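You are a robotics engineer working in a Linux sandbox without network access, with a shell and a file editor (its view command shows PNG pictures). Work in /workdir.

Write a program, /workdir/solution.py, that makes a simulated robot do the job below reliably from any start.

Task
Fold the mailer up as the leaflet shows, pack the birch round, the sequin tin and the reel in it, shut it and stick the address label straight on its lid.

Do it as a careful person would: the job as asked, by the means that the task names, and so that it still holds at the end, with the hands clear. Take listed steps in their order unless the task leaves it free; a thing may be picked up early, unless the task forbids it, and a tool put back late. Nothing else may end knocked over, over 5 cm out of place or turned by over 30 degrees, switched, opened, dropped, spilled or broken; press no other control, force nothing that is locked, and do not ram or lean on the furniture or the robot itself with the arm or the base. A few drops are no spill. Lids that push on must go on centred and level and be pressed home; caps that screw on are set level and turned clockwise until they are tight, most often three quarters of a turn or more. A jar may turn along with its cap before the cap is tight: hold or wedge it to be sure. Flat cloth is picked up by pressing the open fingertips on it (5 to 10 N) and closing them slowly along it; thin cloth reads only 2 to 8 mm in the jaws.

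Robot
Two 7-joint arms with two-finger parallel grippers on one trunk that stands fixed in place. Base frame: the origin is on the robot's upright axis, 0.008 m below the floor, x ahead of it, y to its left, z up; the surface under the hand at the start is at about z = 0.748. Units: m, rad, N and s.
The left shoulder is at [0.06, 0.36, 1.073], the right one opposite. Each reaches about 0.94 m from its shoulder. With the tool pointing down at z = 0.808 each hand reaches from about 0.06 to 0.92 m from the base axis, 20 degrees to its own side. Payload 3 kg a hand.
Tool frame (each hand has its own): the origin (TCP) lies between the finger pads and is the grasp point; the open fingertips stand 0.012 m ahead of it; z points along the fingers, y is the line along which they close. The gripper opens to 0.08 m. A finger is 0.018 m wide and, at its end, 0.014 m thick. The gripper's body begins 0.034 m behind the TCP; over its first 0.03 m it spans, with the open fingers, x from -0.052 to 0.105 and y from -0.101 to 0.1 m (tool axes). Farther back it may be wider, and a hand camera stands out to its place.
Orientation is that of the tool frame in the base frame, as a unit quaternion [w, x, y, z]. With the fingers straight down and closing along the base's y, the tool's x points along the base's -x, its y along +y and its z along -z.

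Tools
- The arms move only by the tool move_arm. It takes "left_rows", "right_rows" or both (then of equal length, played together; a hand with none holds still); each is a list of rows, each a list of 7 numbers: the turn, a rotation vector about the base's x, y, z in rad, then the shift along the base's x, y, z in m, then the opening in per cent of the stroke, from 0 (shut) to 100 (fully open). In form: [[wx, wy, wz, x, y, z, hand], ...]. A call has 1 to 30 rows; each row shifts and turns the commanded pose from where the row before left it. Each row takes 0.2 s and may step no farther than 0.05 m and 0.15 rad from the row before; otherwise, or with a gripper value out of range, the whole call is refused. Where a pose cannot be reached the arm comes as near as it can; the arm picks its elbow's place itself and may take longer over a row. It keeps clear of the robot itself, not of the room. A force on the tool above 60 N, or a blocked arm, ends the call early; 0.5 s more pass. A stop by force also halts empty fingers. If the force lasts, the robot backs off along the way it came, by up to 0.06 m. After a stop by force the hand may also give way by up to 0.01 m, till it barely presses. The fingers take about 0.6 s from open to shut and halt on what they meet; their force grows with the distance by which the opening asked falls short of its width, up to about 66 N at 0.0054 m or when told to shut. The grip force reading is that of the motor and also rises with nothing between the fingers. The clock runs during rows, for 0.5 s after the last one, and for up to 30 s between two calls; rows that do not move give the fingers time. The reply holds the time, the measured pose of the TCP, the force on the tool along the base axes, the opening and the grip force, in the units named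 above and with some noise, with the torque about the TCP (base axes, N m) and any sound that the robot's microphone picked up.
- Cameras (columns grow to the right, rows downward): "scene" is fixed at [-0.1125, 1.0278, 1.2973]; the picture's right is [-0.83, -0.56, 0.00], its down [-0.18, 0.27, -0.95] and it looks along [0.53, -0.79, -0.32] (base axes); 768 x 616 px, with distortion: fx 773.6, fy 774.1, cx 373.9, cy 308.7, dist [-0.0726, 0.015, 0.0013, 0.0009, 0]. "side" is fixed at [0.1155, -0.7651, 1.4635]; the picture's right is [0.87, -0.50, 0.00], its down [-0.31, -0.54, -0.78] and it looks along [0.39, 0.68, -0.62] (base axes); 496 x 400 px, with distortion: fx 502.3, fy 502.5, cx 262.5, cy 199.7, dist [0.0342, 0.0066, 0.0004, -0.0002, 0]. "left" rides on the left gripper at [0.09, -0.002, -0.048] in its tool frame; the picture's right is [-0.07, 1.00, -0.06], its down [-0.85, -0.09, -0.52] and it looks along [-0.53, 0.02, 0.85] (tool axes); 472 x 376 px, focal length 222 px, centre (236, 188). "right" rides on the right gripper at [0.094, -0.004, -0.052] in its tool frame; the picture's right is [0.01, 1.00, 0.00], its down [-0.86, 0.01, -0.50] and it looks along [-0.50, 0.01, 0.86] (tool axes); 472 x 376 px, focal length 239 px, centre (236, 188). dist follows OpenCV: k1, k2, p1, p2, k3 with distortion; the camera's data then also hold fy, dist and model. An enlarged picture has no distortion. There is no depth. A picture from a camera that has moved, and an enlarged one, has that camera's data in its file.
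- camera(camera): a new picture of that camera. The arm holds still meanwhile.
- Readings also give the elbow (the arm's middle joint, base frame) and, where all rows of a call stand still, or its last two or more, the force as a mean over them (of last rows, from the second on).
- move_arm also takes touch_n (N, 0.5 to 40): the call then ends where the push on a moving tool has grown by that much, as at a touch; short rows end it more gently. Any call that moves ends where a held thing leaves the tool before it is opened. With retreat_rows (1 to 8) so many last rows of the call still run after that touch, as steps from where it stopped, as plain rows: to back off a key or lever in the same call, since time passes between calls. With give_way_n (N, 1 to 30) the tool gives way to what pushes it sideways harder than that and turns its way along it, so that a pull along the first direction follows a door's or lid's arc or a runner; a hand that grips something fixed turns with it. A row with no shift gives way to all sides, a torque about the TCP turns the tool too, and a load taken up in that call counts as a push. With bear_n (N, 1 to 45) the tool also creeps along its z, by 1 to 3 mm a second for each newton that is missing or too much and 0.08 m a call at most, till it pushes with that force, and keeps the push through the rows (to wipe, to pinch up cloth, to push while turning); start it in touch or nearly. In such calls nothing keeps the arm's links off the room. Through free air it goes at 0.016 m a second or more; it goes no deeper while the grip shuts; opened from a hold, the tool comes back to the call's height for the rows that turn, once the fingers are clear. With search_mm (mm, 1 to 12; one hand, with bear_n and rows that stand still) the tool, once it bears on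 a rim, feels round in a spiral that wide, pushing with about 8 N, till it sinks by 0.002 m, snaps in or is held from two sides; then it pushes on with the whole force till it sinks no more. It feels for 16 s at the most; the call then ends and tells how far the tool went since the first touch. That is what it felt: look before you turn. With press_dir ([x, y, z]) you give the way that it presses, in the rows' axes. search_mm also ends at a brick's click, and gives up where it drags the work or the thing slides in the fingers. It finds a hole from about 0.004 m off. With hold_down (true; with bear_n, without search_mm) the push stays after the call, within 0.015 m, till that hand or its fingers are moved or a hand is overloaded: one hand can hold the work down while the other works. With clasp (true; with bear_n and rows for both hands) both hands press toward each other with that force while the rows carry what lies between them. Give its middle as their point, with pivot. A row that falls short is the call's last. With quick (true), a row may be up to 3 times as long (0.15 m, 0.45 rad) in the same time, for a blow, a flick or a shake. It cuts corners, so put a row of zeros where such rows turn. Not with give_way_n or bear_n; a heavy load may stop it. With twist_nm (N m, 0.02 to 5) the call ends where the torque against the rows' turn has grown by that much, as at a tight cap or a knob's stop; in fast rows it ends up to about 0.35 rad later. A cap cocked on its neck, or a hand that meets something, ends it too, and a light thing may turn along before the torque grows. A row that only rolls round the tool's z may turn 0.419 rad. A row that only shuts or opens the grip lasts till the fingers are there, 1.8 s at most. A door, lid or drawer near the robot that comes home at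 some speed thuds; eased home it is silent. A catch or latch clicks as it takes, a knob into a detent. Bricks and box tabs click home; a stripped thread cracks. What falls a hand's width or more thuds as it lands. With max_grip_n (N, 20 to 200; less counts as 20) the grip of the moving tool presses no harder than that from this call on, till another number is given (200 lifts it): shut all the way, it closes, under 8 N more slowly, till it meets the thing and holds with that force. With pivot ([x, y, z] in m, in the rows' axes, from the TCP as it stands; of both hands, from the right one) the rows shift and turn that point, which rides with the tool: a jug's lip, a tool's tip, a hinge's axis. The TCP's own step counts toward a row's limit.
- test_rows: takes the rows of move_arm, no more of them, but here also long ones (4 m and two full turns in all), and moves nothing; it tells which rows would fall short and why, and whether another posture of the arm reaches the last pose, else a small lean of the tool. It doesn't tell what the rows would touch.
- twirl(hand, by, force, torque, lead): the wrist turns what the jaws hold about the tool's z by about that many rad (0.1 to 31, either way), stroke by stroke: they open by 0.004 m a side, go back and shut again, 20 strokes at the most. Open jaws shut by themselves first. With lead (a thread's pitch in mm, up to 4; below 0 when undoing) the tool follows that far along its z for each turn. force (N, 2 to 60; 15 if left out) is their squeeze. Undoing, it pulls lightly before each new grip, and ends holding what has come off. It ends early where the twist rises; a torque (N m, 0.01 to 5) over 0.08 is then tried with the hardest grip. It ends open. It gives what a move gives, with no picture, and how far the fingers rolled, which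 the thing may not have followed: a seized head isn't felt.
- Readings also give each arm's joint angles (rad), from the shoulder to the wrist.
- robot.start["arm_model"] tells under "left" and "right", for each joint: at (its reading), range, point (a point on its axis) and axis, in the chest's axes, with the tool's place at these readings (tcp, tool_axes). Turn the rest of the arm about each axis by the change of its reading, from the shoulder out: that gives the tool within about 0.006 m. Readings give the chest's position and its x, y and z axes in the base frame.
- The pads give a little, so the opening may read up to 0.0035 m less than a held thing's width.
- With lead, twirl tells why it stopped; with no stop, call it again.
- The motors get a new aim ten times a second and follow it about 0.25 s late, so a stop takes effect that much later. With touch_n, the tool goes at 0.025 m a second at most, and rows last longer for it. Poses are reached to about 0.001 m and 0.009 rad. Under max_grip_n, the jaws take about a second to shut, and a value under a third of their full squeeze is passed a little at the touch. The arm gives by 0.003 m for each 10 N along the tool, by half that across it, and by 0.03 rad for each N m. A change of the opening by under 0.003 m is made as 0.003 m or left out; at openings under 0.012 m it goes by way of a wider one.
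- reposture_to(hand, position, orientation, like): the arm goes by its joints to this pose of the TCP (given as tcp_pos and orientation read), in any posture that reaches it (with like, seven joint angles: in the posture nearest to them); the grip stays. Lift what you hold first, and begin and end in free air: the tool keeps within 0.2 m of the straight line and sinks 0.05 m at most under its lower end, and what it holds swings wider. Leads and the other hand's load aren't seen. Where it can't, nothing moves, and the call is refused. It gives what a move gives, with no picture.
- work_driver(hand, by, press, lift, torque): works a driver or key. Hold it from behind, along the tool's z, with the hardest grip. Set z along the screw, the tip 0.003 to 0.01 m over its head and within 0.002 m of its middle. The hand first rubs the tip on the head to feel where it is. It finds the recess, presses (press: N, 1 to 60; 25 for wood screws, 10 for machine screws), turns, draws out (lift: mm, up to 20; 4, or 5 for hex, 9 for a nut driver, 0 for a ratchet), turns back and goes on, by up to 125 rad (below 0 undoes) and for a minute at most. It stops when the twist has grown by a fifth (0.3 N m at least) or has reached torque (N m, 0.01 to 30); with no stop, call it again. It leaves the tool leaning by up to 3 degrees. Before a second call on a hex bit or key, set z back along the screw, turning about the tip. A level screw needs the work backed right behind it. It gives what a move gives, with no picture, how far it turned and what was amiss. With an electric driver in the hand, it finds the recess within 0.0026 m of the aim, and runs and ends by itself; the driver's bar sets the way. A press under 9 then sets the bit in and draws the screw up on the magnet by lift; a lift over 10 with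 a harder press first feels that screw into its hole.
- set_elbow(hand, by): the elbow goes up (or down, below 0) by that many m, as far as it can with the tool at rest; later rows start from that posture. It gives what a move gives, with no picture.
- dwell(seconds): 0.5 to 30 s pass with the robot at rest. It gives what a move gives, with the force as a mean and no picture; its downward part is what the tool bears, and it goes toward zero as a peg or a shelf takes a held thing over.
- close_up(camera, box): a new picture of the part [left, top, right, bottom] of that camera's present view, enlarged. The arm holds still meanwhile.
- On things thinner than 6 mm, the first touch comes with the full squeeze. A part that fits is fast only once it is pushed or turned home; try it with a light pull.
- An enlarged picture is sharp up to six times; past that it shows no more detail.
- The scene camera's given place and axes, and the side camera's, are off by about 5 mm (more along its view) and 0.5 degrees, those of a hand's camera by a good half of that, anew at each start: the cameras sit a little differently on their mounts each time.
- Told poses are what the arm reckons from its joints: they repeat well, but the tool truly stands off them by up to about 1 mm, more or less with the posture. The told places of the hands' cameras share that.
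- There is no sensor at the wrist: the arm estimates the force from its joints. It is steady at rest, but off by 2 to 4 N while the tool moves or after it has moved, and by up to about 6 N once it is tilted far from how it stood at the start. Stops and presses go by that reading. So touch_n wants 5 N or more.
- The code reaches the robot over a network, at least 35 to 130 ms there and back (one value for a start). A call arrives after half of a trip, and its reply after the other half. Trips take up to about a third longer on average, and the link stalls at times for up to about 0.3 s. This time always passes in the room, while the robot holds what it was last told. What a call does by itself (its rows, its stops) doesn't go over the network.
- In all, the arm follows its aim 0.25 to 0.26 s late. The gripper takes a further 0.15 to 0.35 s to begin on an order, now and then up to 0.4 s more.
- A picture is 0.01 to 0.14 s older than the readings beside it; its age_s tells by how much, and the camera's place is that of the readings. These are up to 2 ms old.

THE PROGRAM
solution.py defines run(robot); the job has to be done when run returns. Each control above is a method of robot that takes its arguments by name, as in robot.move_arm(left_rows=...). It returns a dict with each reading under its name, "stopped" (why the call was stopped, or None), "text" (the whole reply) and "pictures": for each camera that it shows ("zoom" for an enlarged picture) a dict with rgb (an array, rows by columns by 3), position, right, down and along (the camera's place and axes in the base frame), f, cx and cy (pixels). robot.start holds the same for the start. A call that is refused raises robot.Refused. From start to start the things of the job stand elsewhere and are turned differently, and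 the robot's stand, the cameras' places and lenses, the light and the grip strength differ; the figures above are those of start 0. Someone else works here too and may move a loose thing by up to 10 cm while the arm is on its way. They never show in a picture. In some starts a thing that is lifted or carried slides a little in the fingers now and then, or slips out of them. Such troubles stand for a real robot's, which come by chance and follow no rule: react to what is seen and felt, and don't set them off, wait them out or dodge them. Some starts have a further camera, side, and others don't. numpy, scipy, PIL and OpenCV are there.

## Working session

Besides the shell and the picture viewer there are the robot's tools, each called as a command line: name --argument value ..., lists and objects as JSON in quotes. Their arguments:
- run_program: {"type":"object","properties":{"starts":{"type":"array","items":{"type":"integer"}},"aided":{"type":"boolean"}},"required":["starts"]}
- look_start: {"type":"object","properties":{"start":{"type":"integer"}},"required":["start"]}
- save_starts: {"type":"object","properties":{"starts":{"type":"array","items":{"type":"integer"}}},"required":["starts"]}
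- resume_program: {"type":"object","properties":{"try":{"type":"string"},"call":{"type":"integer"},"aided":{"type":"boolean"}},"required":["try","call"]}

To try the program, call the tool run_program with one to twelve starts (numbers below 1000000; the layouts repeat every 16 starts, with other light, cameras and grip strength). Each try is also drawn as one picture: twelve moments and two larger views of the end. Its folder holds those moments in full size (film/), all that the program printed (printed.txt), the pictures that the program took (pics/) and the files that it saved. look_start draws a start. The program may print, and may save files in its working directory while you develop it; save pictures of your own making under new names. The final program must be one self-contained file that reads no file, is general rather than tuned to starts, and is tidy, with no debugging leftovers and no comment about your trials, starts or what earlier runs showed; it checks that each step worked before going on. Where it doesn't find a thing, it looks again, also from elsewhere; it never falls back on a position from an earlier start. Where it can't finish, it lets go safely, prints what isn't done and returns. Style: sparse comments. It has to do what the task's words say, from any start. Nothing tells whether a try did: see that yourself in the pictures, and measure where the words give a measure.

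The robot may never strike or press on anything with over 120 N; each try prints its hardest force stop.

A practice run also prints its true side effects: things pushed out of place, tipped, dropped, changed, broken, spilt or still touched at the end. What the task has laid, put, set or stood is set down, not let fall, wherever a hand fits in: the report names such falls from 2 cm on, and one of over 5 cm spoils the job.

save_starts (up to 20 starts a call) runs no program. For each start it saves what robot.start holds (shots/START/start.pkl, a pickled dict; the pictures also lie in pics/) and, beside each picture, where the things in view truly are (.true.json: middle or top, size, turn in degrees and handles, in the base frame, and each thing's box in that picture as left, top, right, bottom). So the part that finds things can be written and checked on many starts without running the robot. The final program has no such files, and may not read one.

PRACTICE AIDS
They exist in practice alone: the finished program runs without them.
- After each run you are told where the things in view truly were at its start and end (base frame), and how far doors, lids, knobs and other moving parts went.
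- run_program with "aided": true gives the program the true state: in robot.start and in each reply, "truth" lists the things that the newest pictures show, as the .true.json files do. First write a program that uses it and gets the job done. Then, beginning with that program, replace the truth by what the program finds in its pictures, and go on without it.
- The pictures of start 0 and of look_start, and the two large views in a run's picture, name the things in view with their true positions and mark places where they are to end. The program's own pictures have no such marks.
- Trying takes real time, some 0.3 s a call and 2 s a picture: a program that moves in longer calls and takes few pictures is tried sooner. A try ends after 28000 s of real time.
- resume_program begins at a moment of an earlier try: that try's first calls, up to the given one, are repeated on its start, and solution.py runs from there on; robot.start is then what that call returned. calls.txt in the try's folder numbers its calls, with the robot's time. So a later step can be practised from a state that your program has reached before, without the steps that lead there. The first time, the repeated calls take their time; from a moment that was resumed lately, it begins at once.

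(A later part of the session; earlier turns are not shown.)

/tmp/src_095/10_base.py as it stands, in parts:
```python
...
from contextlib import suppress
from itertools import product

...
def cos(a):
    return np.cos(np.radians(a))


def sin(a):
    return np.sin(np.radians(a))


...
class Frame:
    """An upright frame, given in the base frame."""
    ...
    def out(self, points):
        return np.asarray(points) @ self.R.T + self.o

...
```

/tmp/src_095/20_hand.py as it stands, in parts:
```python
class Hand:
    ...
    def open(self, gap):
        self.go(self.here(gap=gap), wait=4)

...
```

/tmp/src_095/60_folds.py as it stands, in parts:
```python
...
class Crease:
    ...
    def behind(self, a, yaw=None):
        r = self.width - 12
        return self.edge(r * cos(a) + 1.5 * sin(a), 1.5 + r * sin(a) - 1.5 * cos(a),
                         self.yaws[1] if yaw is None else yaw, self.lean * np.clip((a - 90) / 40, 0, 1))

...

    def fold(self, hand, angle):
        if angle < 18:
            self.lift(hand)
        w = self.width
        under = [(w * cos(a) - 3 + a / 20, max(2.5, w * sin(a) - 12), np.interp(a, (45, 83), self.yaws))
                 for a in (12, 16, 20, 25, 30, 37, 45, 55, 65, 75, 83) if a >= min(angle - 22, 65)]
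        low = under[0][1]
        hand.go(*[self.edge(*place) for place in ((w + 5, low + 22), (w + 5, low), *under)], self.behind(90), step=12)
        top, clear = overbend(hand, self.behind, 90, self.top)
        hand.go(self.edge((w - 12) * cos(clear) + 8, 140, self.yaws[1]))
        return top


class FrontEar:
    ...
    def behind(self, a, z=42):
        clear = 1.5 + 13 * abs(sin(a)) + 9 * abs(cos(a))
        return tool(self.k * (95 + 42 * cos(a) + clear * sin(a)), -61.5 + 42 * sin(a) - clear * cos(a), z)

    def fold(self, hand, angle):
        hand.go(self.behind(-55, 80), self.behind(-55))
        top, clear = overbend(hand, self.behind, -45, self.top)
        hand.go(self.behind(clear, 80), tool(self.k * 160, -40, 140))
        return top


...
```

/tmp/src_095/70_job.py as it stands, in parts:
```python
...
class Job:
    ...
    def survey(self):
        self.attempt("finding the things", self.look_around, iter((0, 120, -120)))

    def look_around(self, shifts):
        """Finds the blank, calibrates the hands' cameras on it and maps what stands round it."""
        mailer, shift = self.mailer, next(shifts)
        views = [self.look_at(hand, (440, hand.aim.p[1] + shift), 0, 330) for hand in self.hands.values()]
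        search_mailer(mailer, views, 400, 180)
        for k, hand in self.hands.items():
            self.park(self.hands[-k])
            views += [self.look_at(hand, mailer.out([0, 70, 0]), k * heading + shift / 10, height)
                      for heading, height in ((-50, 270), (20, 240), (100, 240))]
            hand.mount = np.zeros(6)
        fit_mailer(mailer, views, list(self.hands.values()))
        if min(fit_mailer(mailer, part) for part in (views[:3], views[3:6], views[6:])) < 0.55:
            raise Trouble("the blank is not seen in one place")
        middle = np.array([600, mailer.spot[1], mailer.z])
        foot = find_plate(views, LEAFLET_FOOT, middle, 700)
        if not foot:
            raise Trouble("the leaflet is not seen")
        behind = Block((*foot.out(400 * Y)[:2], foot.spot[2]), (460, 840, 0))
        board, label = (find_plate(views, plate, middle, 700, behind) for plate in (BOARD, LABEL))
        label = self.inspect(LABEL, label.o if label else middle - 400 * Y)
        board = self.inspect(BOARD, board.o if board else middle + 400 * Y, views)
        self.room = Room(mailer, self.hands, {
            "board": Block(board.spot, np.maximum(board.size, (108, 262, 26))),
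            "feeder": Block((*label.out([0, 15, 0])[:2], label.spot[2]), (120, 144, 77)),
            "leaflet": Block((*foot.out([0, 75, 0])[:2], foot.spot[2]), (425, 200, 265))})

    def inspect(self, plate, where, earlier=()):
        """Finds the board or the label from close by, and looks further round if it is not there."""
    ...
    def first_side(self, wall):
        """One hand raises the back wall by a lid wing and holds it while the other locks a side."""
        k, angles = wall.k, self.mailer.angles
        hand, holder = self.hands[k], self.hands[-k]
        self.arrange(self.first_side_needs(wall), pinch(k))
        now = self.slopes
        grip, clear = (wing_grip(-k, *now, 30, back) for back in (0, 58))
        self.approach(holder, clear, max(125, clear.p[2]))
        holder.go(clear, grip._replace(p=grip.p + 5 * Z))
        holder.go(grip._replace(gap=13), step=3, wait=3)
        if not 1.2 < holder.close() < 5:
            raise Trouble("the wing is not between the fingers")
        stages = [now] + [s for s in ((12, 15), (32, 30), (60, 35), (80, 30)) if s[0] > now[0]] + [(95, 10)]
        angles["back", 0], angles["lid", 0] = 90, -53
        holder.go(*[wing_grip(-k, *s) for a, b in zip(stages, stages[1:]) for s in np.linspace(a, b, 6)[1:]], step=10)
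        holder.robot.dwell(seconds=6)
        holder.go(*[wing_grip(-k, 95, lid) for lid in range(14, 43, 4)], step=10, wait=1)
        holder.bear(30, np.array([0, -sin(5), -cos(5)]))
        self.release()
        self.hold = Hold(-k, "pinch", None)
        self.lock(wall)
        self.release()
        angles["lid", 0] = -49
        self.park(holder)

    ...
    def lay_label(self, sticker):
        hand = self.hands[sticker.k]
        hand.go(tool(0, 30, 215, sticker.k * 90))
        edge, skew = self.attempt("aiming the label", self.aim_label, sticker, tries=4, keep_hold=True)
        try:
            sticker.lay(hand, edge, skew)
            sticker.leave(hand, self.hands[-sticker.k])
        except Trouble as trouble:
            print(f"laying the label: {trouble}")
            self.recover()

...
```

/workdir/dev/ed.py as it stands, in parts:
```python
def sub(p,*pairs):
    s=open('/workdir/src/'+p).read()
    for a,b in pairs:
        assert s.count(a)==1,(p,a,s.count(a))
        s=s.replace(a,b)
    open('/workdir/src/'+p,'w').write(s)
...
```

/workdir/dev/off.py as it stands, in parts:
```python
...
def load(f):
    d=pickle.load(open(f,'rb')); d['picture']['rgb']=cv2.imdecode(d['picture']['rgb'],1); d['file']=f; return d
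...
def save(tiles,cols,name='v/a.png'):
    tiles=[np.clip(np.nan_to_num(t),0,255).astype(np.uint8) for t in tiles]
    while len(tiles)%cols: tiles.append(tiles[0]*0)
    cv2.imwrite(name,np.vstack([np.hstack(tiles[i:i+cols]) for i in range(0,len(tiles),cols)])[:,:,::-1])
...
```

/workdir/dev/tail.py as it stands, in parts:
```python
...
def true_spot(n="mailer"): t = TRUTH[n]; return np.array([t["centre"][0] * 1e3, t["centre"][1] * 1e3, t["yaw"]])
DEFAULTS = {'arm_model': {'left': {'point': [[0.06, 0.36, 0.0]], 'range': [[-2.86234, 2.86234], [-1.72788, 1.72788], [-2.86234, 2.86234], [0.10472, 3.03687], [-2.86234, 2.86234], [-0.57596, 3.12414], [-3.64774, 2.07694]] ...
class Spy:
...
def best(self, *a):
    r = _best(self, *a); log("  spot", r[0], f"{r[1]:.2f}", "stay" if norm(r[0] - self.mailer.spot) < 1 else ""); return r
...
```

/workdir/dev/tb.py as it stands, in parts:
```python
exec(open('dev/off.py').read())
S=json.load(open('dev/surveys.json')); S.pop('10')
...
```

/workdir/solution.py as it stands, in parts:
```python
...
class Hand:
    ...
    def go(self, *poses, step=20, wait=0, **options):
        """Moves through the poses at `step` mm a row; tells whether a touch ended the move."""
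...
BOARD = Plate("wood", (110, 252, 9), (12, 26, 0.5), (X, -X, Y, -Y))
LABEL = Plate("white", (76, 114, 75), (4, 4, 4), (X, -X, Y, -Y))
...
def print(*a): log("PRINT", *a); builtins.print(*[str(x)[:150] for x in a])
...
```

View /workdir/v/leaflets.png

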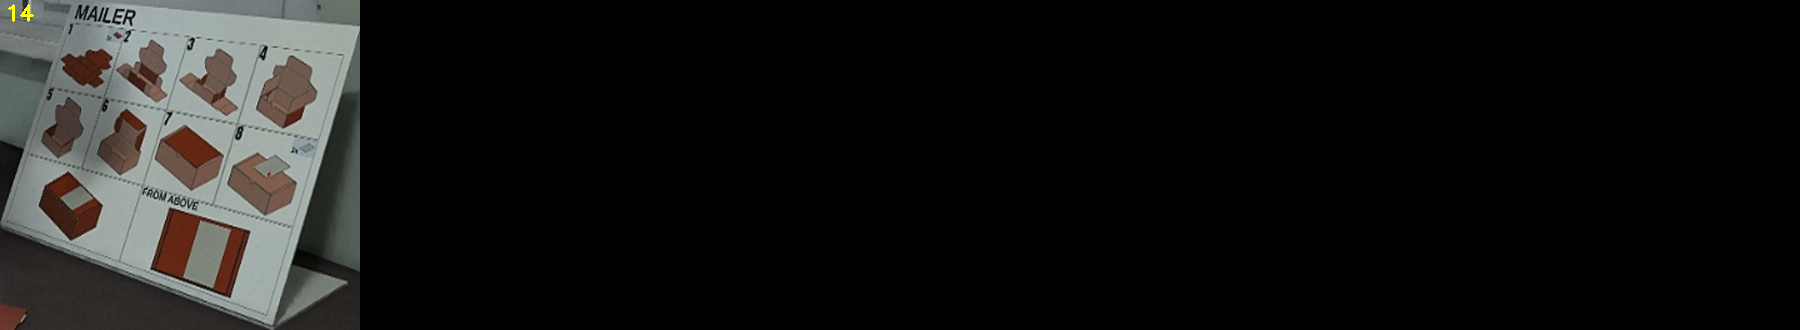

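```bash
cd /workdir; cat > /tmp/t2.py <<'E'
exec(open('dev/off.py').read())
T=[]
for r in sorted(glob.glob('runs/095_*'))+['runs/092_start137','runs/092_start154','runs/092_start139','runs/092_start140']:
    fs=sorted(glob.glob(r+'/v*.pkl')); last=pickle.load(open(fs[-1],'rb')); spot=last['room'][1]['leaflet'][0]
    F=Frame(*spot,last['z']); u,v=np.meshgrid(np.linspace(-230,230,360),np.linspace(310,-10,250))
    P=F.out(np.stack([u,-72+v*cos(58),5+v*sin(58)],-1)); best=None
    for f in fs:
        d=pickle.load(open(f,'rb')); p=d['picture']; A=np.array([p[n] for n in('right','down','along')])
        q=(P-1000*np.array(p['position']))@A.T; px=np.array([p['cx'],p['cy']])+p['f']*q[...,:2]/np.maximum(q[...,2:],1)
        ok=(q[...,2]>1)&(px[...,0]>0)&(px[...,0]<471)&(px[...,1]>0)&(px[...,1]<375)
        s=ok[140:,180:].mean()*2+ok.mean()
        if not best or s>best[0]: best=(s,f,px.astype(np.float32))
    im=cv2.remap(load(best[1])['picture']['rgb'],best[2],None,cv2.INTER_CUBIC); cv2.putText(im,str(int(r[-3:])%16),(5,20),0,0.7,(255,255,0),2); T.append(im)
save(T,5,'v/leaflets2.png')
E
python3 /tmp/t2.py
```

```text
(no output)
```

View /workdir/v/leaflets2.png

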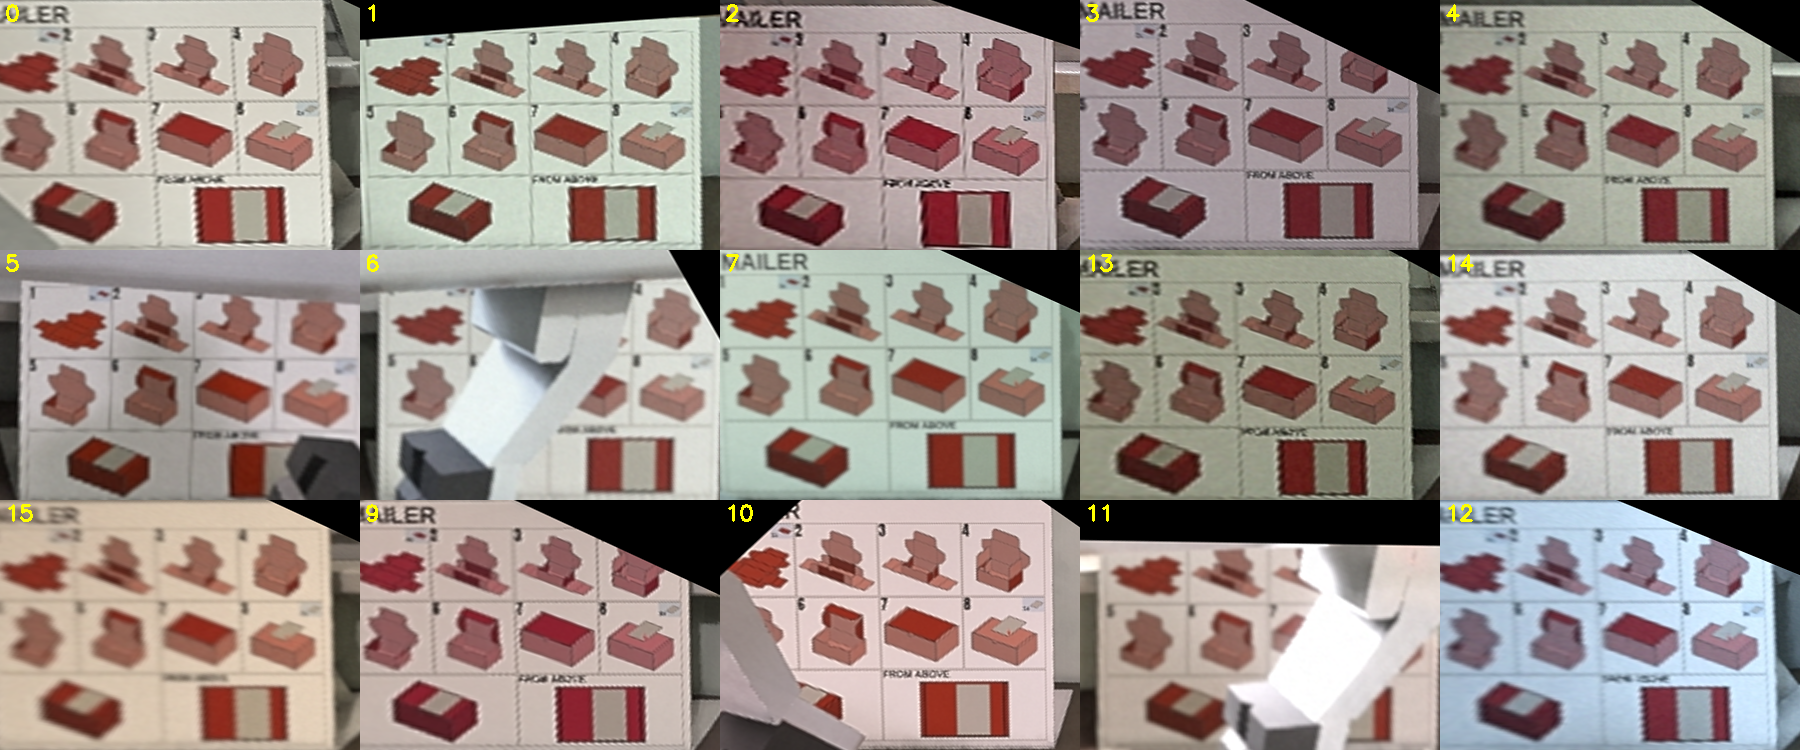

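```bash
cd /workdir; cat > /tmp/e.py <<'E'
exec(open('dev/ed.py').read())
sub('10_base.py',('from itertools import product','from itertools import cycle, product'))
sub('70_job.py',('iter((0, 120, -120))','cycle((0, 120, -120))'),
('''        label = self.inspect(LABEL, label.o if label else middle - 400 * Y)
        board = self.inspect(BOARD, board.o if board else middle + 400 * Y, views)
''','''        aside = np.copysign(400, shift) * Y
        label = self.inspect(LABEL, label.o if label else middle - aside)
        board = self.inspect(BOARD, board.o if board else middle + aside, views)
'''),
('''        k, angles = wall.k, self.mailer.angles
        hand, holder = self.hands[k], self.hands[-k]
''','''        k, angles, holder = wall.k, self.mailer.angles, self.hands[-wall.k]
'''),
('self.aim_label, sticker, tries=4, keep_hold=True)','self.aim_label, sticker, keep_hold=True)'))
E
grep -q "cycle(" src/70_job.py || python3 /tmp/e.py; cat src/*.py > solution.py; cat > /tmp/lint.py <<'E'
import ast,re,collections
s=open('/workdir/solution.py').read(); t=ast.parse(s)
words=collections.Counter(re.findall(r'\w+',s))
for n in ast.walk(t):
    if isinstance(n,(ast.FunctionDef,ast.ClassDef)) and words[n.name]<2: print('unused def',n.name)
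    if isinstance(n,ast.FunctionDef):
        st={x.id for x in ast.walk(n) if isinstance(x,ast.Name) and isinstance(x.ctx,ast.Store)}|{a.arg for a in n.args.args}
        ld={x.id for x in ast.walk(n) if isinstance(x,ast.Name) and isinstance(x.ctx,ast.Load)}
        if st-ld-{'_','self'}: print('unused local',n.name,st-ld-{'_','self'})
    if isinstance(n,(ast.Import,ast.ImportFrom)):
        for a in n.names:
            if words[a.asname or a.name]<2: print('unused import',a.name)
A=collections.defaultdict(set)
for n in ast.walk(t):
    if isinstance(n,ast.Attribute): A[n.attr].add(type(n.ctx).__name__)
print('attrs only stored',[a for a,c in A.items() if c=={'Store'}])
print('long',[i for i,l in enumerate(s.split('\n'),1) if len(l)>120 or l!=l.rstrip()], 'blank runs',len(re.findall(r'\n{4,}',s)), 'tight',re.findall(r'[^\n]\n\n?(?:def|class) \w+',s))
E
python3 /tmp/lint.py; grep -n "#" solution.py; grep -n "open(\|pickle\|truth\|print(" solution.py; tail -c 200 solution.py
```

```text
unused def run
unused local fold {'angle'}
attrs only stored ['white', 'wood']
long [] blank runs 0 tight []
968:    # The flap is left springy: pressing on the front wall, it keeps the lid shut.
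1422:        # The front wall's ears spring outward as it is bent over.
202:    def open(self, gap):
1167:        hand.open(28)
1197:                print(f"{what}: {trouble}")
1647:        hand.open(width + 9)
1741:            print(f"laying the label: {trouble}")
1772:        print(f"Gave up at {reason}. Not done: {', '.join(name for name, _ in stages)}.")
1776:        print(f"The hands could not be parked: {reason}")
t {reason}. Not done: {', '.join(name for name, _ in stages)}.")
    try:
        job.let_go()
    except (Trouble, robot.Refused) as reason:
        print(f"The hands could not be parked: {reason}")
```

```bash
cd /workdir; cat > /tmp/e.py <<'E'
exec(open('dev/ed.py').read())
sub('60_folds.py',('''    def fold(self, hand, angle):
        hand.go(self.behind(-55, 80)''','''    def fold(self, hand, _angle):
        hand.go(self.behind(-55, 80)'''))
E
python3 /tmp/e.py; cat src/*.py > solution.py; python3 -c "import solution; print('ok')"; md5sum solution.py; cp solution.py /tmp/final_096.py; python3 -c "print([s%16 for s in (5001,5002,5003,5004,70000,70003,70004,70005,70006,70007,900002,900013)])"
```

```text
ok
7b543932ed2c88005180ea87dfe39bba  solution.py
[9, 10, 11, 12, 0, 3, 4, 5, 6, 7, 2, 13]
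```

run_program --starts '[5001,5002,5003,5004,70000,70003,70004,70005,70006,70007,900002,900013]' --aided false

```text
start 5001: the program ran to its end; ended at 1179 s after 506 calls; force stops 0; side effects: none; picture: runs/096_start5001/film.png
truly, at the start (base frame, m): mailer middle [0.561, -0.032, 0.745], turned -112.0 degrees; birch round middle [0.551, 0.308, 0.761], turned 96.0 degrees; mailer inside top [0.565, -0.034, 0.746], turned -112.0 degrees; sequin tin middle [0.491, 0.271, 0.761], turned 116.0 degrees; reel middle [0.657, 0.348, 0.76], turned -4.0 degrees; address label middle [0.596, -0.401, 0.819], turned -68.0 degrees; mailer right outer wall middle [0.511, -0.156, 0.745], turned to 0.0 degrees (shut 90.0, open 0.0); mailer right wall top middle [0.497, -0.191, 0.745], turned to 0.0 degrees (shut 90.0, open 0.0); mailer right back ear middle [0.603, -0.182, 0.745], turned to 0.0 degrees (shut 90.0, open 0.0); mailer right inner wall middle [0.483, -0.225, 0.745], turned to 0.0 degrees (shut 90.0, open 0.0); mailer right front ear middle [0.427, -0.11, 0.745], turned to -0.0 degrees (shut 90.0, open 0.0); mailer back wall middle [0.65, -0.069, 0.745], turned to -0.0 degrees (shut 90.0, open 0.0); mailer front wall middle [0.473, 0.004, 0.745], turned to 0.0 degrees (shut 90.0, open 0.0); mailer right lid wing middle [0.695, -0.209, 0.745], turned to 0.0 degrees (shut 90.0, open 0.0); goods board middle [0.566, 0.321, 0.748], turned -73.0 degrees; mailer lid middle [0.738, -0.104, 0.745], turned to -0.0 degrees (shut 90.0, open 0.0)
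truly, at the end (base frame, m): mailer middle [0.504, 0.033, 0.745], turned -84.0 degrees; birch round middle [0.48, 0.072, 0.754], turned 102.0 degrees; mailer inside top [0.508, 0.033, 0.746], turned -84.0 degrees; sequin tin middle [0.487, -0.016, 0.755], turned 122.0 degrees; reel middle [0.521, 0.03, 0.754], turned 2.0 degrees; address label middle [0.509, 0.011, 0.813], turned -85.0 degrees; goods board middle [0.566, 0.321, 0.748], turned -73.0 degrees; mailer left wall top middle [0.495, 0.127, 0.814], turned to 88.3 degrees (shut 90.0, open 0.0); label feeder middle [0.62, -0.391, 0.781], turned -68.0 degrees; mailer right wall top middle [0.514, -0.062, 0.814], turned to 87.8 degrees (shut 90.0, open 0.0); mailer left front ear middle [0.461, 0.124, 0.778], turned to 89.5 degrees (shut 90.0, open 0.0); mailer left outer wall middle [0.494, 0.131, 0.78], turned to 89.6 degrees (shut 90.0, open 0.0); mailer right front ear middle [0.48, -0.066, 0.778], turned to 89.5 degrees (shut 90.0, open 0.0); mailer left inner wall middle [0.495, 0.123, 0.78], turned to 91.1 degrees (shut 90.0, open 0.0); mailer left lid wing middle [0.496, 0.118, 0.786], turned to 92.9 degrees (shut 90.0, open 0.0); mailer right outer wall middle [0.514, -0.065, 0.78], turned to 89.6 degrees (shut 90.0, open 0.0)
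truly, parts that move: mailer right outer wall turns from 90 (shut) to 0 (open) degrees: 0 at the start, 0 to 90.5 on the way, 89.6 at the end; mailer right wall top turns from 90 (shut) to 0 (open) degrees: 0 at the start, 0 to 88.1 on the way, 87.8 at the end; mailer right back ear turns from 90 (shut) to 0 (open) degrees: 0 at the start, 0 to 144.1 on the way, 89.6 at the end; mailer right inner wall turns from 90 (shut) to 0 (open) degrees: 0 at the start, 0 to 132.4 on the way, 91.6 at the end; mailer right front ear turns from 90 (shut) to 0 (open) degrees: -0 at the start, -50.9 to 146.2 on the way, 89.5 at the end; mailer back wall turns from 90 (shut) to 0 (open) degrees: -0 at the start, -0 to 92.2 on the way, 91.1 at the end; mailer front wall turns from 90 (shut) to 0 (open) degrees: 0 at the start, 0 to 152.8 on the way, 89.2 at the end; mailer right lid wing turns from 90 (shut) to 0 (open) degrees: 0 at the start, 0 to 157.2 on the way, 93.3 at the end

start 5002: the program ran to its end; ended at 1172 s after 515 calls; force stops 0; side effects: none; picture: runs/096_start5002/film.png
truly, at the start (base frame, m): mailer middle [0.479, -0.068, 0.743], turned -87.0 degrees; birch round middle [0.449, 0.339, 0.758], turned 166.0 degrees; mailer inside top [0.483, -0.068, 0.745], turned -87.0 degrees; sequin tin middle [0.525, 0.308, 0.758], turned 34.0 degrees; reel middle [0.572, 0.234, 0.759], turned 80.0 degrees; address label middle [0.481, -0.391, 0.817], turned -106.0 degrees; goods board middle [0.512, 0.303, 0.746], turned -132.0 degrees; mailer left inner wall middle [0.467, 0.14, 0.743], turned to 0.0 degrees (shut 90.0, open 0.0); mailer left wall top middle [0.469, 0.103, 0.743], turned to 0.0 degrees (shut 90.0, open 0.0); mailer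 left back ear middle [0.566, 0.06, 0.743], turned to 0.0 degrees (shut 90.0, open 0.0); mailer left outer wall middle [0.471, 0.065, 0.743], turned to 0.0 degrees (shut 90.0, open 0.0); mailer right back ear middle [0.58, -0.185, 0.743], turned to 0.0 degrees (shut 90.0, open 0.0); mailer right lid wing middle [0.676, -0.17, 0.743], turned to 0.0 degrees (shut 90.0, open 0.0); mailer left lid wing middle [0.663, 0.056, 0.743], turned to 0.0 degrees (shut 90.0, open 0.0); mailer right wall top middle [0.489, -0.239, 0.743], turned to 0.0 degrees (shut 90.0, open 0.0); mailer right outer wall middle [0.486, -0.201, 0.743], turned to 0.0 degrees (shut 90.0, open 0.0)
truly, at the end (base frame, m): mailer middle [0.455, -0.017, 0.743], turned -95.0 degrees; birch round middle [0.439, 0.028, 0.752], turned 166.0 degrees; mailer inside top [0.459, -0.018, 0.745], turned -95.0 degrees; sequin tin middle [0.428, -0.058, 0.753], turned 35.0 degrees; reel middle [0.472, -0.022, 0.753], turned 80.0 degrees; address label middle [0.456, -0.039, 0.812], turned -95.0 degrees; label feeder middle [0.506, -0.399, 0.779], turned -106.0 degrees; goods board middle [0.512, 0.303, 0.746], turned -132.0 degrees; mailer left wall top middle [0.463, 0.078, 0.812], turned to 88.9 degrees (shut 90.0, open 0.0); mailer right wall top middle [0.448, -0.112, 0.812], turned to 88.1 degrees (shut 90.0, open 0.0); mailer left front ear middle [0.429, 0.08, 0.777], turned to 89.5 degrees (shut 90.0, open 0.0); mailer left outer wall middle [0.463, 0.081, 0.778], turned to 89.6 degrees (shut 90.0, open 0.0); mailer right outer wall middle [0.447, -0.115, 0.778], turned to 89.6 degrees (shut 90.0, open 0.0); mailer left inner wall middle [0.462, 0.074, 0.778], turned to 90.5 degrees (shut 90.0, open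 0.0); mailer right front ear middle [0.414, -0.109, 0.777], turned to 89.5 degrees (shut 90.0, open 0.0); mailer left lid wing middle [0.463, 0.068, 0.784], turned to 93.0 degrees (shut 90.0, open 0.0)
truly, parts that move: mailer left inner wall turns from 90 (shut) to 0 (open) degrees: 0 at the start, 0 to 133.3 on the way, 90.5 at the end; mailer left wall top turns from 90 (shut) to 0 (open) degrees: 0 at the start, 0 to 90.8 on the way, 88.9 at the end; mailer left back ear turns from 90 (shut) to 0 (open) degrees: 0 at the start, 0 to 144.8 on the way, 89.6 at the end; mailer left outer wall turns from 90 (shut) to 0 (open) degrees: 0 at the start, 0 to 90.5 on the way, 89.6 at the end; mailer right back ear turns from 90 (shut) to 0 (open) degrees: 0 at the start, 0 to 144.8 on the way, 89.6 at the end; mailer right lid wing turns from 90 (shut) to 0 (open) degrees: 0 at the start, 0 to 156.5 on the way, 92.5 at the end; mailer left lid wing turns from 90 (shut) to 0 (open) degrees: 0 at the start, 0 to 156.9 on the way, 93 at the end; mailer right wall top turns from 90 (shut) to 0 (open) degrees: 0 at the start, -0.1 to 88.5 on the way, 88.1 at the end
locking the second side wall: the right hand fell short

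start 5003: the program ran to its end; ended at 1100 s after 480 calls; force stops 0; side effects: none; picture: runs/096_start5003/film.png
truly, at the start (base frame, m): mailer middle [0.566, -0.018, 0.746], turned -124.0 degrees; birch round middle [0.525, 0.378, 0.762], turned -172.0 degrees; mailer inside top [0.569, -0.021, 0.748], turned -124.0 degrees; sequin tin middle [0.45, 0.372, 0.762], turned 99.0 degrees; reel middle [0.614, 0.406, 0.763], turned 97.0 degrees; address label middle [0.644, -0.348, 0.82], turned -66.0 degrees; mailer right back ear middle [0.577, -0.173, 0.746], turned to 0.0 degrees (shut 90.0, open 0.0); mailer back wall middle [0.646, -0.072, 0.746], turned to -0.0 degrees (shut 90.0, open 0.0); mailer right lid wing middle [0.662, -0.218, 0.746], turned to 0.0 degrees (shut 90.0, open 0.0); goods board middle [0.541, 0.369, 0.75], turned -79.0 degrees; mailer lid middle [0.725, -0.124, 0.746], turned to -0.0 degrees (shut 90.0, open 0.0); mailer right outer wall middle [0.492, -0.129, 0.746], turned to 0.0 degrees (shut 90.0, open 0.0); mailer right wall top middle [0.471, -0.161, 0.746], turned to 0.0 degrees (shut 90.0, open 0.0); label feeder middle [0.668, -0.338, 0.782], turned -66.0 degrees; mailer right inner wall middle [0.451, -0.192, 0.746], turned to 0.0 degrees (shut 90.0, open 0.0); mailer tuck flap middle [0.8, -0.174, 0.746], turned to -0.0 degrees (shut 90.0, open 0.0)
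truly, at the end (base frame, m): mailer middle [0.497, 0.012, 0.746], turned -85.0 degrees; birch round middle [0.473, 0.054, 0.756], turned -163.0 degrees; mailer inside top [0.501, 0.012, 0.748], turned -85.0 degrees; sequin tin middle [0.477, -0.036, 0.756], turned 109.0 degrees; reel middle [0.512, 0.011, 0.757], turned 107.0 degrees; address label middle [0.499, -0.008, 0.815], turned -85.0 degrees; goods board middle [0.541, 0.369, 0.75], turned -79.0 degrees; mailer left wall top middle [0.488, 0.107, 0.816], turned to 88.2 degrees (shut 90.0, open 0.0); mailer right wall top middle [0.505, -0.083, 0.816], turned to 88.2 degrees (shut 90.0, open 0.0); mailer left front ear middle [0.454, 0.104, 0.78], turned to 89.5 degrees (shut 90.0, open 0.0); mailer left outer wall middle [0.488, 0.11, 0.781], turned to 89.6 degrees (shut 90.0, open 0.0); mailer right front ear middle [0.471, -0.086, 0.78], turned to 89.5 degrees (shut 90.0, open 0.0); mailer left inner wall middle [0.488, 0.103, 0.782], turned to 91.2 degrees (shut 90.0, open 0.0); mailer left lid wing middle [0.49, 0.098, 0.787], turned to 92.4 degrees (shut 90.0, open 0.0); mailer right outer wall middle [0.506, -0.086, 0.781], turned to 89.6 degrees (shut 90.0, open 0.0); mailer left back ear middle [0.521, 0.11, 0.779], turned to 89.6 degrees (shut 90.0, open 0.0)
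truly, parts that move: mailer right back ear turns from 90 (shut) to 0 (open) degrees: 0 at the start, 0 to 144.3 on the way, 89.6 at the end; mailer back wall turns from 90 (shut) to 0 (open) degrees: -0 at the start, -0 to 91.3 on the way, 91.1 at the end; mailer right lid wing turns from 90 (shut) to 0 (open) degrees: 0 at the start, 0 to 156.9 on the way, 92.9 at the end; mailer lid turns from 90 (shut) to 0 (open) degrees: -0 at the start, -80.5 to 91.5 on the way, 91.1 at the end; mailer right outer wall turns from 90 (shut) to 0 (open) degrees: 0 at the start, 0 to 90.5 on the way, 89.6 at the end; mailer right wall top turns from 90 (shut) to 0 (open) degrees: 0 at the start, -0.1 to 88.3 on the way, 88.2 at the end; mailer right inner wall turns from 90 (shut) to 0 (open) degrees: 0 at the start, 0 to 134.6 on the way, 91.2 at the end; mailer tuck flap turns from 90 (shut) to 0 (open) degrees: -0 at the start, -0 to 110.6 on the way, 88.5 at the end

start 5004: the program ran to its end; ended at 1110 s after 477 calls; force stops 0; side effects: none; picture: runs/096_start5004/film.png
truly, at the start (base frame, m): mailer middle [0.537, 0.086, 0.733], turned -101.0 degrees; birch round middle [0.529, 0.483, 0.749], turned -114.0 degrees; mailer inside top [0.54, 0.085, 0.735], turned -101.0 degrees; sequin tin middle [0.462, 0.54, 0.749], turned 56.0 degrees; reel middle [0.409, 0.581, 0.749], turned -126.0 degrees; address label middle [0.518, -0.225, 0.807], turned -84.0 degrees; goods board middle [0.468, 0.514, 0.736], turned -129.0 degrees; mailer back wall middle [0.631, 0.068, 0.733], turned to -0.0 degrees (shut 90.0, open 0.0); mailer right back ear middle [0.606, -0.052, 0.733], turned to 0.0 degrees (shut 90.0, open 0.0); mailer right outer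 wall middle [0.512, -0.045, 0.733], turned to 0.0 degrees (shut 90.0, open 0.0); mailer right wall top middle [0.504, -0.082, 0.733], turned to 0.0 degrees (shut 90.0, open 0.0); mailer front wall middle [0.443, 0.104, 0.733], turned to 0.0 degrees (shut 90.0, open 0.0); mailer lid middle [0.724, 0.05, 0.733], turned to -0.0 degrees (shut 90.0, open 0.0); mailer right front ear middle [0.421, -0.017, 0.733], turned to -0.0 degrees (shut 90.0, open 0.0); mailer right lid wing middle [0.703, -0.061, 0.733], turned to 0.0 degrees (shut 90.0, open 0.0); mailer right inner wall middle [0.497, -0.118, 0.733], turned to 0.0 degrees (shut 90.0, open 0.0)
truly, at the end (base frame, m): mailer middle [0.499, 0.093, 0.733], turned -89.0 degrees; birch round middle [0.479, 0.136, 0.742], turned -113.0 degrees; mailer inside top [0.503, 0.093, 0.735], turned -89.0 degrees; sequin tin middle [0.477, 0.046, 0.743], turned 67.0 degrees; reel middle [0.514, 0.091, 0.743], turned -126.0 degrees; address label middle [0.5, 0.073, 0.802], turned -90.0 degrees; label feeder middle [0.543, -0.222, 0.769], turned -84.0 degrees; goods board middle [0.468, 0.514, 0.736], turned -129.0 degrees; mailer left wall top middle [0.498, 0.189, 0.803], turned to 88.3 degrees (shut 90.0, open 0.0); mailer right wall top middle [0.5, -0.002, 0.803], turned to 87.6 degrees (shut 90.0, open 0.0); mailer left front ear middle [0.463, 0.188, 0.767], turned to 89.5 degrees (shut 90.0, open 0.0); mailer left outer wall middle [0.498, 0.192, 0.768], turned to 89.6 degrees (shut 90.0, open 0.0); mailer right front ear middle [0.466, -0.002, 0.767], turned to 89.5 degrees (shut 90.0, open 0.0); mailer left inner wall middle [0.498, 0.185, 0.769], turned to 91.1 degrees (shut 90.0, open 0.0); mailer left lid wing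 middle [0.499, 0.179, 0.774], turned to 92.8 degrees (shut 90.0, open 0.0); mailer right outer wall middle [0.5, -0.005, 0.768], turned to 89.6 degrees (shut 90.0, open 0.0)
truly, parts that move: mailer back wall turns from 90 (shut) to 0 (open) degrees: -0 at the start, -0 to 92.2 on the way, 91.1 at the end; mailer right back ear turns from 90 (shut) to 0 (open) degrees: 0 at the start, 0 to 143.2 on the way, 89.6 at the end; mailer right outer wall turns from 90 (shut) to 0 (open) degrees: 0 at the start, -0.9 to 90.5 on the way, 89.6 at the end; mailer right wall top turns from 90 (shut) to 0 (open) degrees: 0 at the start, 0 to 87.9 on the way, 87.6 at the end; mailer front wall turns from 90 (shut) to 0 (open) degrees: 0 at the start, 0 to 155 on the way, 89.3 at the end; mailer lid turns from 90 (shut) to 0 (open) degrees: -0 at the start, -84.1 to 91.5 on the way, 91.2 at the end; mailer right front ear turns from 90 (shut) to 0 (open) degrees: -0 at the start, -58.4 to 145.9 on the way, 89.5 at the end; mailer right lid wing turns from 90 (shut) to 0 (open) degrees: 0 at the start, 0 to 156.1 on the way, 92.4 at the end

start 70000: the program ran to its end; ended at 1143 s after 492 calls; force stops 0; side effects: none; picture: runs/096_start70000/film.png
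truly, at the start (base frame, m): mailer middle [0.575, -0.023, 0.749], turned 170.0 degrees; birch round middle [0.485, 0.205, 0.765], turned 154.0 degrees; mailer inside top [0.574, -0.027, 0.751], turned 170.0 degrees; sequin tin middle [0.51, 0.287, 0.766], turned -8.0 degrees; reel middle [0.557, 0.351, 0.765], turned -3.0 degrees; address label middle [0.499, -0.47, 0.823], turned -100.0 degrees; goods board middle [0.529, 0.282, 0.753], turned -21.0 degrees; mailer lid middle [0.542, -0.211, 0.749], turned to 0.0 degrees (shut 90.0, open 0.0); mailer tuck flap middle [0.526, -0.3, 0.749], turned to -0.0 degrees (shut 90.0, open 0.0); mailer left lid wing middle [0.653, -0.231, 0.749], turned to 0.0 degrees (shut 90.0, open 0.0); mailer front wall middle [0.592, 0.071, 0.749], turned to 0.0 degrees (shut 90.0, open 0.0); mailer back wall middle [0.558, -0.118, 0.749], turned to -0.0 degrees (shut 90.0, open 0.0); mailer left back ear middle [0.679, -0.138, 0.749], turned to 0.0 degrees (shut 90.0, open 0.0); mailer right lid wing middle [0.431, -0.192, 0.749], turned to 0.0 degrees (shut 90.0, open 0.0); label feeder middle [0.525, -0.474, 0.785], turned -100.0 degrees; mailer left front ear middle [0.712, 0.048, 0.749], turned to -0.0 degrees (shut 90.0, open 0.0)
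truly, at the end (base frame, m): mailer middle [0.489, 0.011, 0.749], turned -89.0 degrees; birch round middle [0.468, 0.053, 0.759], turned 120.0 degrees; mailer inside top [0.493, 0.011, 0.751], turned -89.0 degrees; sequin tin middle [0.466, -0.037, 0.76], turned -43.0 degrees; reel middle [0.505, 0.008, 0.759], turned -37.0 degrees; address label middle [0.491, -0.011, 0.818], turned -90.0 degrees; goods board middle [0.529, 0.282, 0.753], turned -21.0 degrees; label feeder middle [0.525, -0.474, 0.785], turned -100.0 degrees; mailer left wall top middle [0.488, 0.106, 0.819], turned to 87.6 degrees (shut 90.0, open 0.0); mailer right wall top middle [0.49, -0.084, 0.819], turned to 88.0 degrees (shut 90.0, open 0.0); mailer left front ear middle [0.453, 0.106, 0.783], turned to 89.5 degrees (shut 90.0, open 0.0); mailer right front ear middle [0.456, -0.085, 0.783], turned to 89.5 degrees (shut 90.0, open 0.0); mailer left outer wall middle [0.488, 0.109, 0.784], turned to 89.6 degrees (shut 90.0, open 0.0); mailer right outer wall middle [0.49, -0.088, 0.784], turned to 89.6 degrees (shut 90.0, open 0.0); mailer left inner wall middle [0.488, 0.102, 0.785], turned to 91.8 degrees (shut 90.0, open 0.0); mailer left lid wing middle [0.489, 0.096, 0.79], turned to 93.1 degrees (shut 90.0, open 0.0)
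truly, parts that move: mailer lid turns from 90 (shut) to 0 (open) degrees: 0 at the start, -82.4 to 91.5 on the way, 91.1 at the end; mailer tuck flap turns from 90 (shut) to 0 (open) degrees: -0 at the start, -0 to 109 on the way, 88.5 at the end; mailer left lid wing turns from 90 (shut) to 0 (open) degrees: 0 at the start, 0 to 157.2 on the way, 93.1 at the end; mailer front wall turns from 90 (shut) to 0 (open) degrees: 0 at the start, 0 to 155.7 on the way, 89.2 at the end; mailer back wall turns from 90 (shut) to 0 (open) degrees: -0 at the start, -0 to 92 on the way, 91.1 at the end; mailer left back ear turns from 90 (shut) to 0 (open) degrees: 0 at the start, 0 to 144.2 on the way, 89.6 at the end; mailer right lid wing turns from 90 (shut) to 0 (open) degrees: 0 at the start, 0 to 157 on the way, 92.7 at the end; mailer left front ear turns from 90 (shut) to 0 (open) degrees: -0 at the start, -60.7 to 147.1 on the way, 89.5 at the end

start 70003: the program ran to its end; ended at 1091 s after 471 calls; force stops 0; side effects: none; picture: runs/096_start70003/film.png
truly, at the start (base frame, m): mailer middle [0.418, 0.023, 0.743], turned -72.0 degrees; birch round middle [0.579, 0.367, 0.759], turned -135.0 degrees; mailer inside top [0.422, 0.024, 0.745], turned -72.0 degrees; sequin tin middle [0.49, 0.406, 0.759], turned 164.0 degrees; reel middle [0.414, 0.447, 0.758], turned -114.0 degrees; address label middle [0.517, -0.366, 0.817], turned -85.0 degrees; goods board middle [0.508, 0.392, 0.746], turned 68.0 degrees; mailer right back ear middle [0.546, -0.065, 0.743], turned to 0.0 degrees (shut 90.0, open 0.0); mailer right wall top middle [0.471, -0.14, 0.743], turned to 0.0 degrees (shut 90.0, open 0.0); mailer right outer wall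 middle [0.459, -0.104, 0.743], turned to 0.0 degrees (shut 90.0, open 0.0); mailer right inner wall middle [0.482, -0.175, 0.743], turned to 0.0 degrees (shut 90.0, open 0.0); mailer right lid wing middle [0.634, -0.025, 0.743], turned to 0.0 degrees (shut 90.0, open 0.0); mailer left lid wing middle [0.564, 0.189, 0.743], turned to 0.0 degrees (shut 90.0, open 0.0); mailer back wall middle [0.509, 0.052, 0.743], turned to -0.0 degrees (shut 90.0, open 0.0); mailer left back ear middle [0.47, 0.168, 0.743], turned to 0.0 degrees (shut 90.0, open 0.0); mailer right front ear middle [0.366, -0.123, 0.743], turned to -0.0 degrees (shut 90.0, open 0.0)
truly, at the end (base frame, m): mailer middle [0.463, 0.071, 0.743], turned -89.0 degrees; birch round middle [0.443, 0.113, 0.753], turned -135.0 degrees; mailer inside top [0.467, 0.071, 0.745], turned -89.0 degrees; sequin tin middle [0.441, 0.026, 0.753], turned 164.0 degrees; reel middle [0.478, 0.068, 0.752], turned -114.0 degrees; address label middle [0.466, 0.052, 0.812], turned -87.0 degrees; goods board middle [0.508, 0.392, 0.746], turned 68.0 degrees; label feeder middle [0.543, -0.364, 0.779], turned -85.0 degrees; mailer left wall top middle [0.461, 0.166, 0.813], turned to 88.0 degrees (shut 90.0, open 0.0); mailer right wall top middle [0.466, -0.024, 0.813], turned to 88.3 degrees (shut 90.0, open 0.0); mailer left front ear middle [0.427, 0.165, 0.777], turned to 89.5 degrees (shut 90.0, open 0.0); mailer left outer wall middle [0.461, 0.169, 0.778], turned to 89.6 degrees (shut 90.0, open 0.0); mailer right front ear middle [0.431, -0.025, 0.777], turned to 89.5 degrees (shut 90.0, open 0.0); mailer right outer wall middle [0.466, -0.028, 0.778], turned to 89.6 degrees (shut 90.0, open 0.0); mailer left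 inner wall middle [0.461, 0.162, 0.779], turned to 91.4 degrees (shut 90.0, open 0.0); mailer left lid wing middle [0.462, 0.157, 0.784], turned to 92.9 degrees (shut 90.0, open 0.0)
truly, parts that move: mailer right back ear turns from 90 (shut) to 0 (open) degrees: 0 at the start, 0 to 144.5 on the way, 89.6 at the end; mailer right wall top turns from 90 (shut) to 0 (open) degrees: 0 at the start, 0 to 88.7 on the way, 88.3 at the end; mailer right outer wall turns from 90 (shut) to 0 (open) degrees: 0 at the start, 0 to 90.5 on the way, 89.6 at the end; mailer right inner wall turns from 90 (shut) to 0 (open) degrees: 0 at the start, 0 to 135.8 on the way, 91.1 at the end; mailer right lid wing turns from 90 (shut) to 0 (open) degrees: 0 at the start, 0 to 156.7 on the way, 92.9 at the end; mailer left lid wing turns from 90 (shut) to 0 (open) degrees: 0 at the start, 0 to 157.1 on the way, 92.9 at the end; mailer back wall turns from 90 (shut) to 0 (open) degrees: -0 at the start, -0 to 91.8 on the way, 91.1 at the end; mailer left back ear turns from 90 (shut) to 0 (open) degrees: 0 at the start, 0 to 144.4 on the way, 89.6 at the end

start 70004: the program ran to its end; ended at 1133 s after 483 calls; force stops 0; side effects: none; picture: runs/096_start70004/film.png
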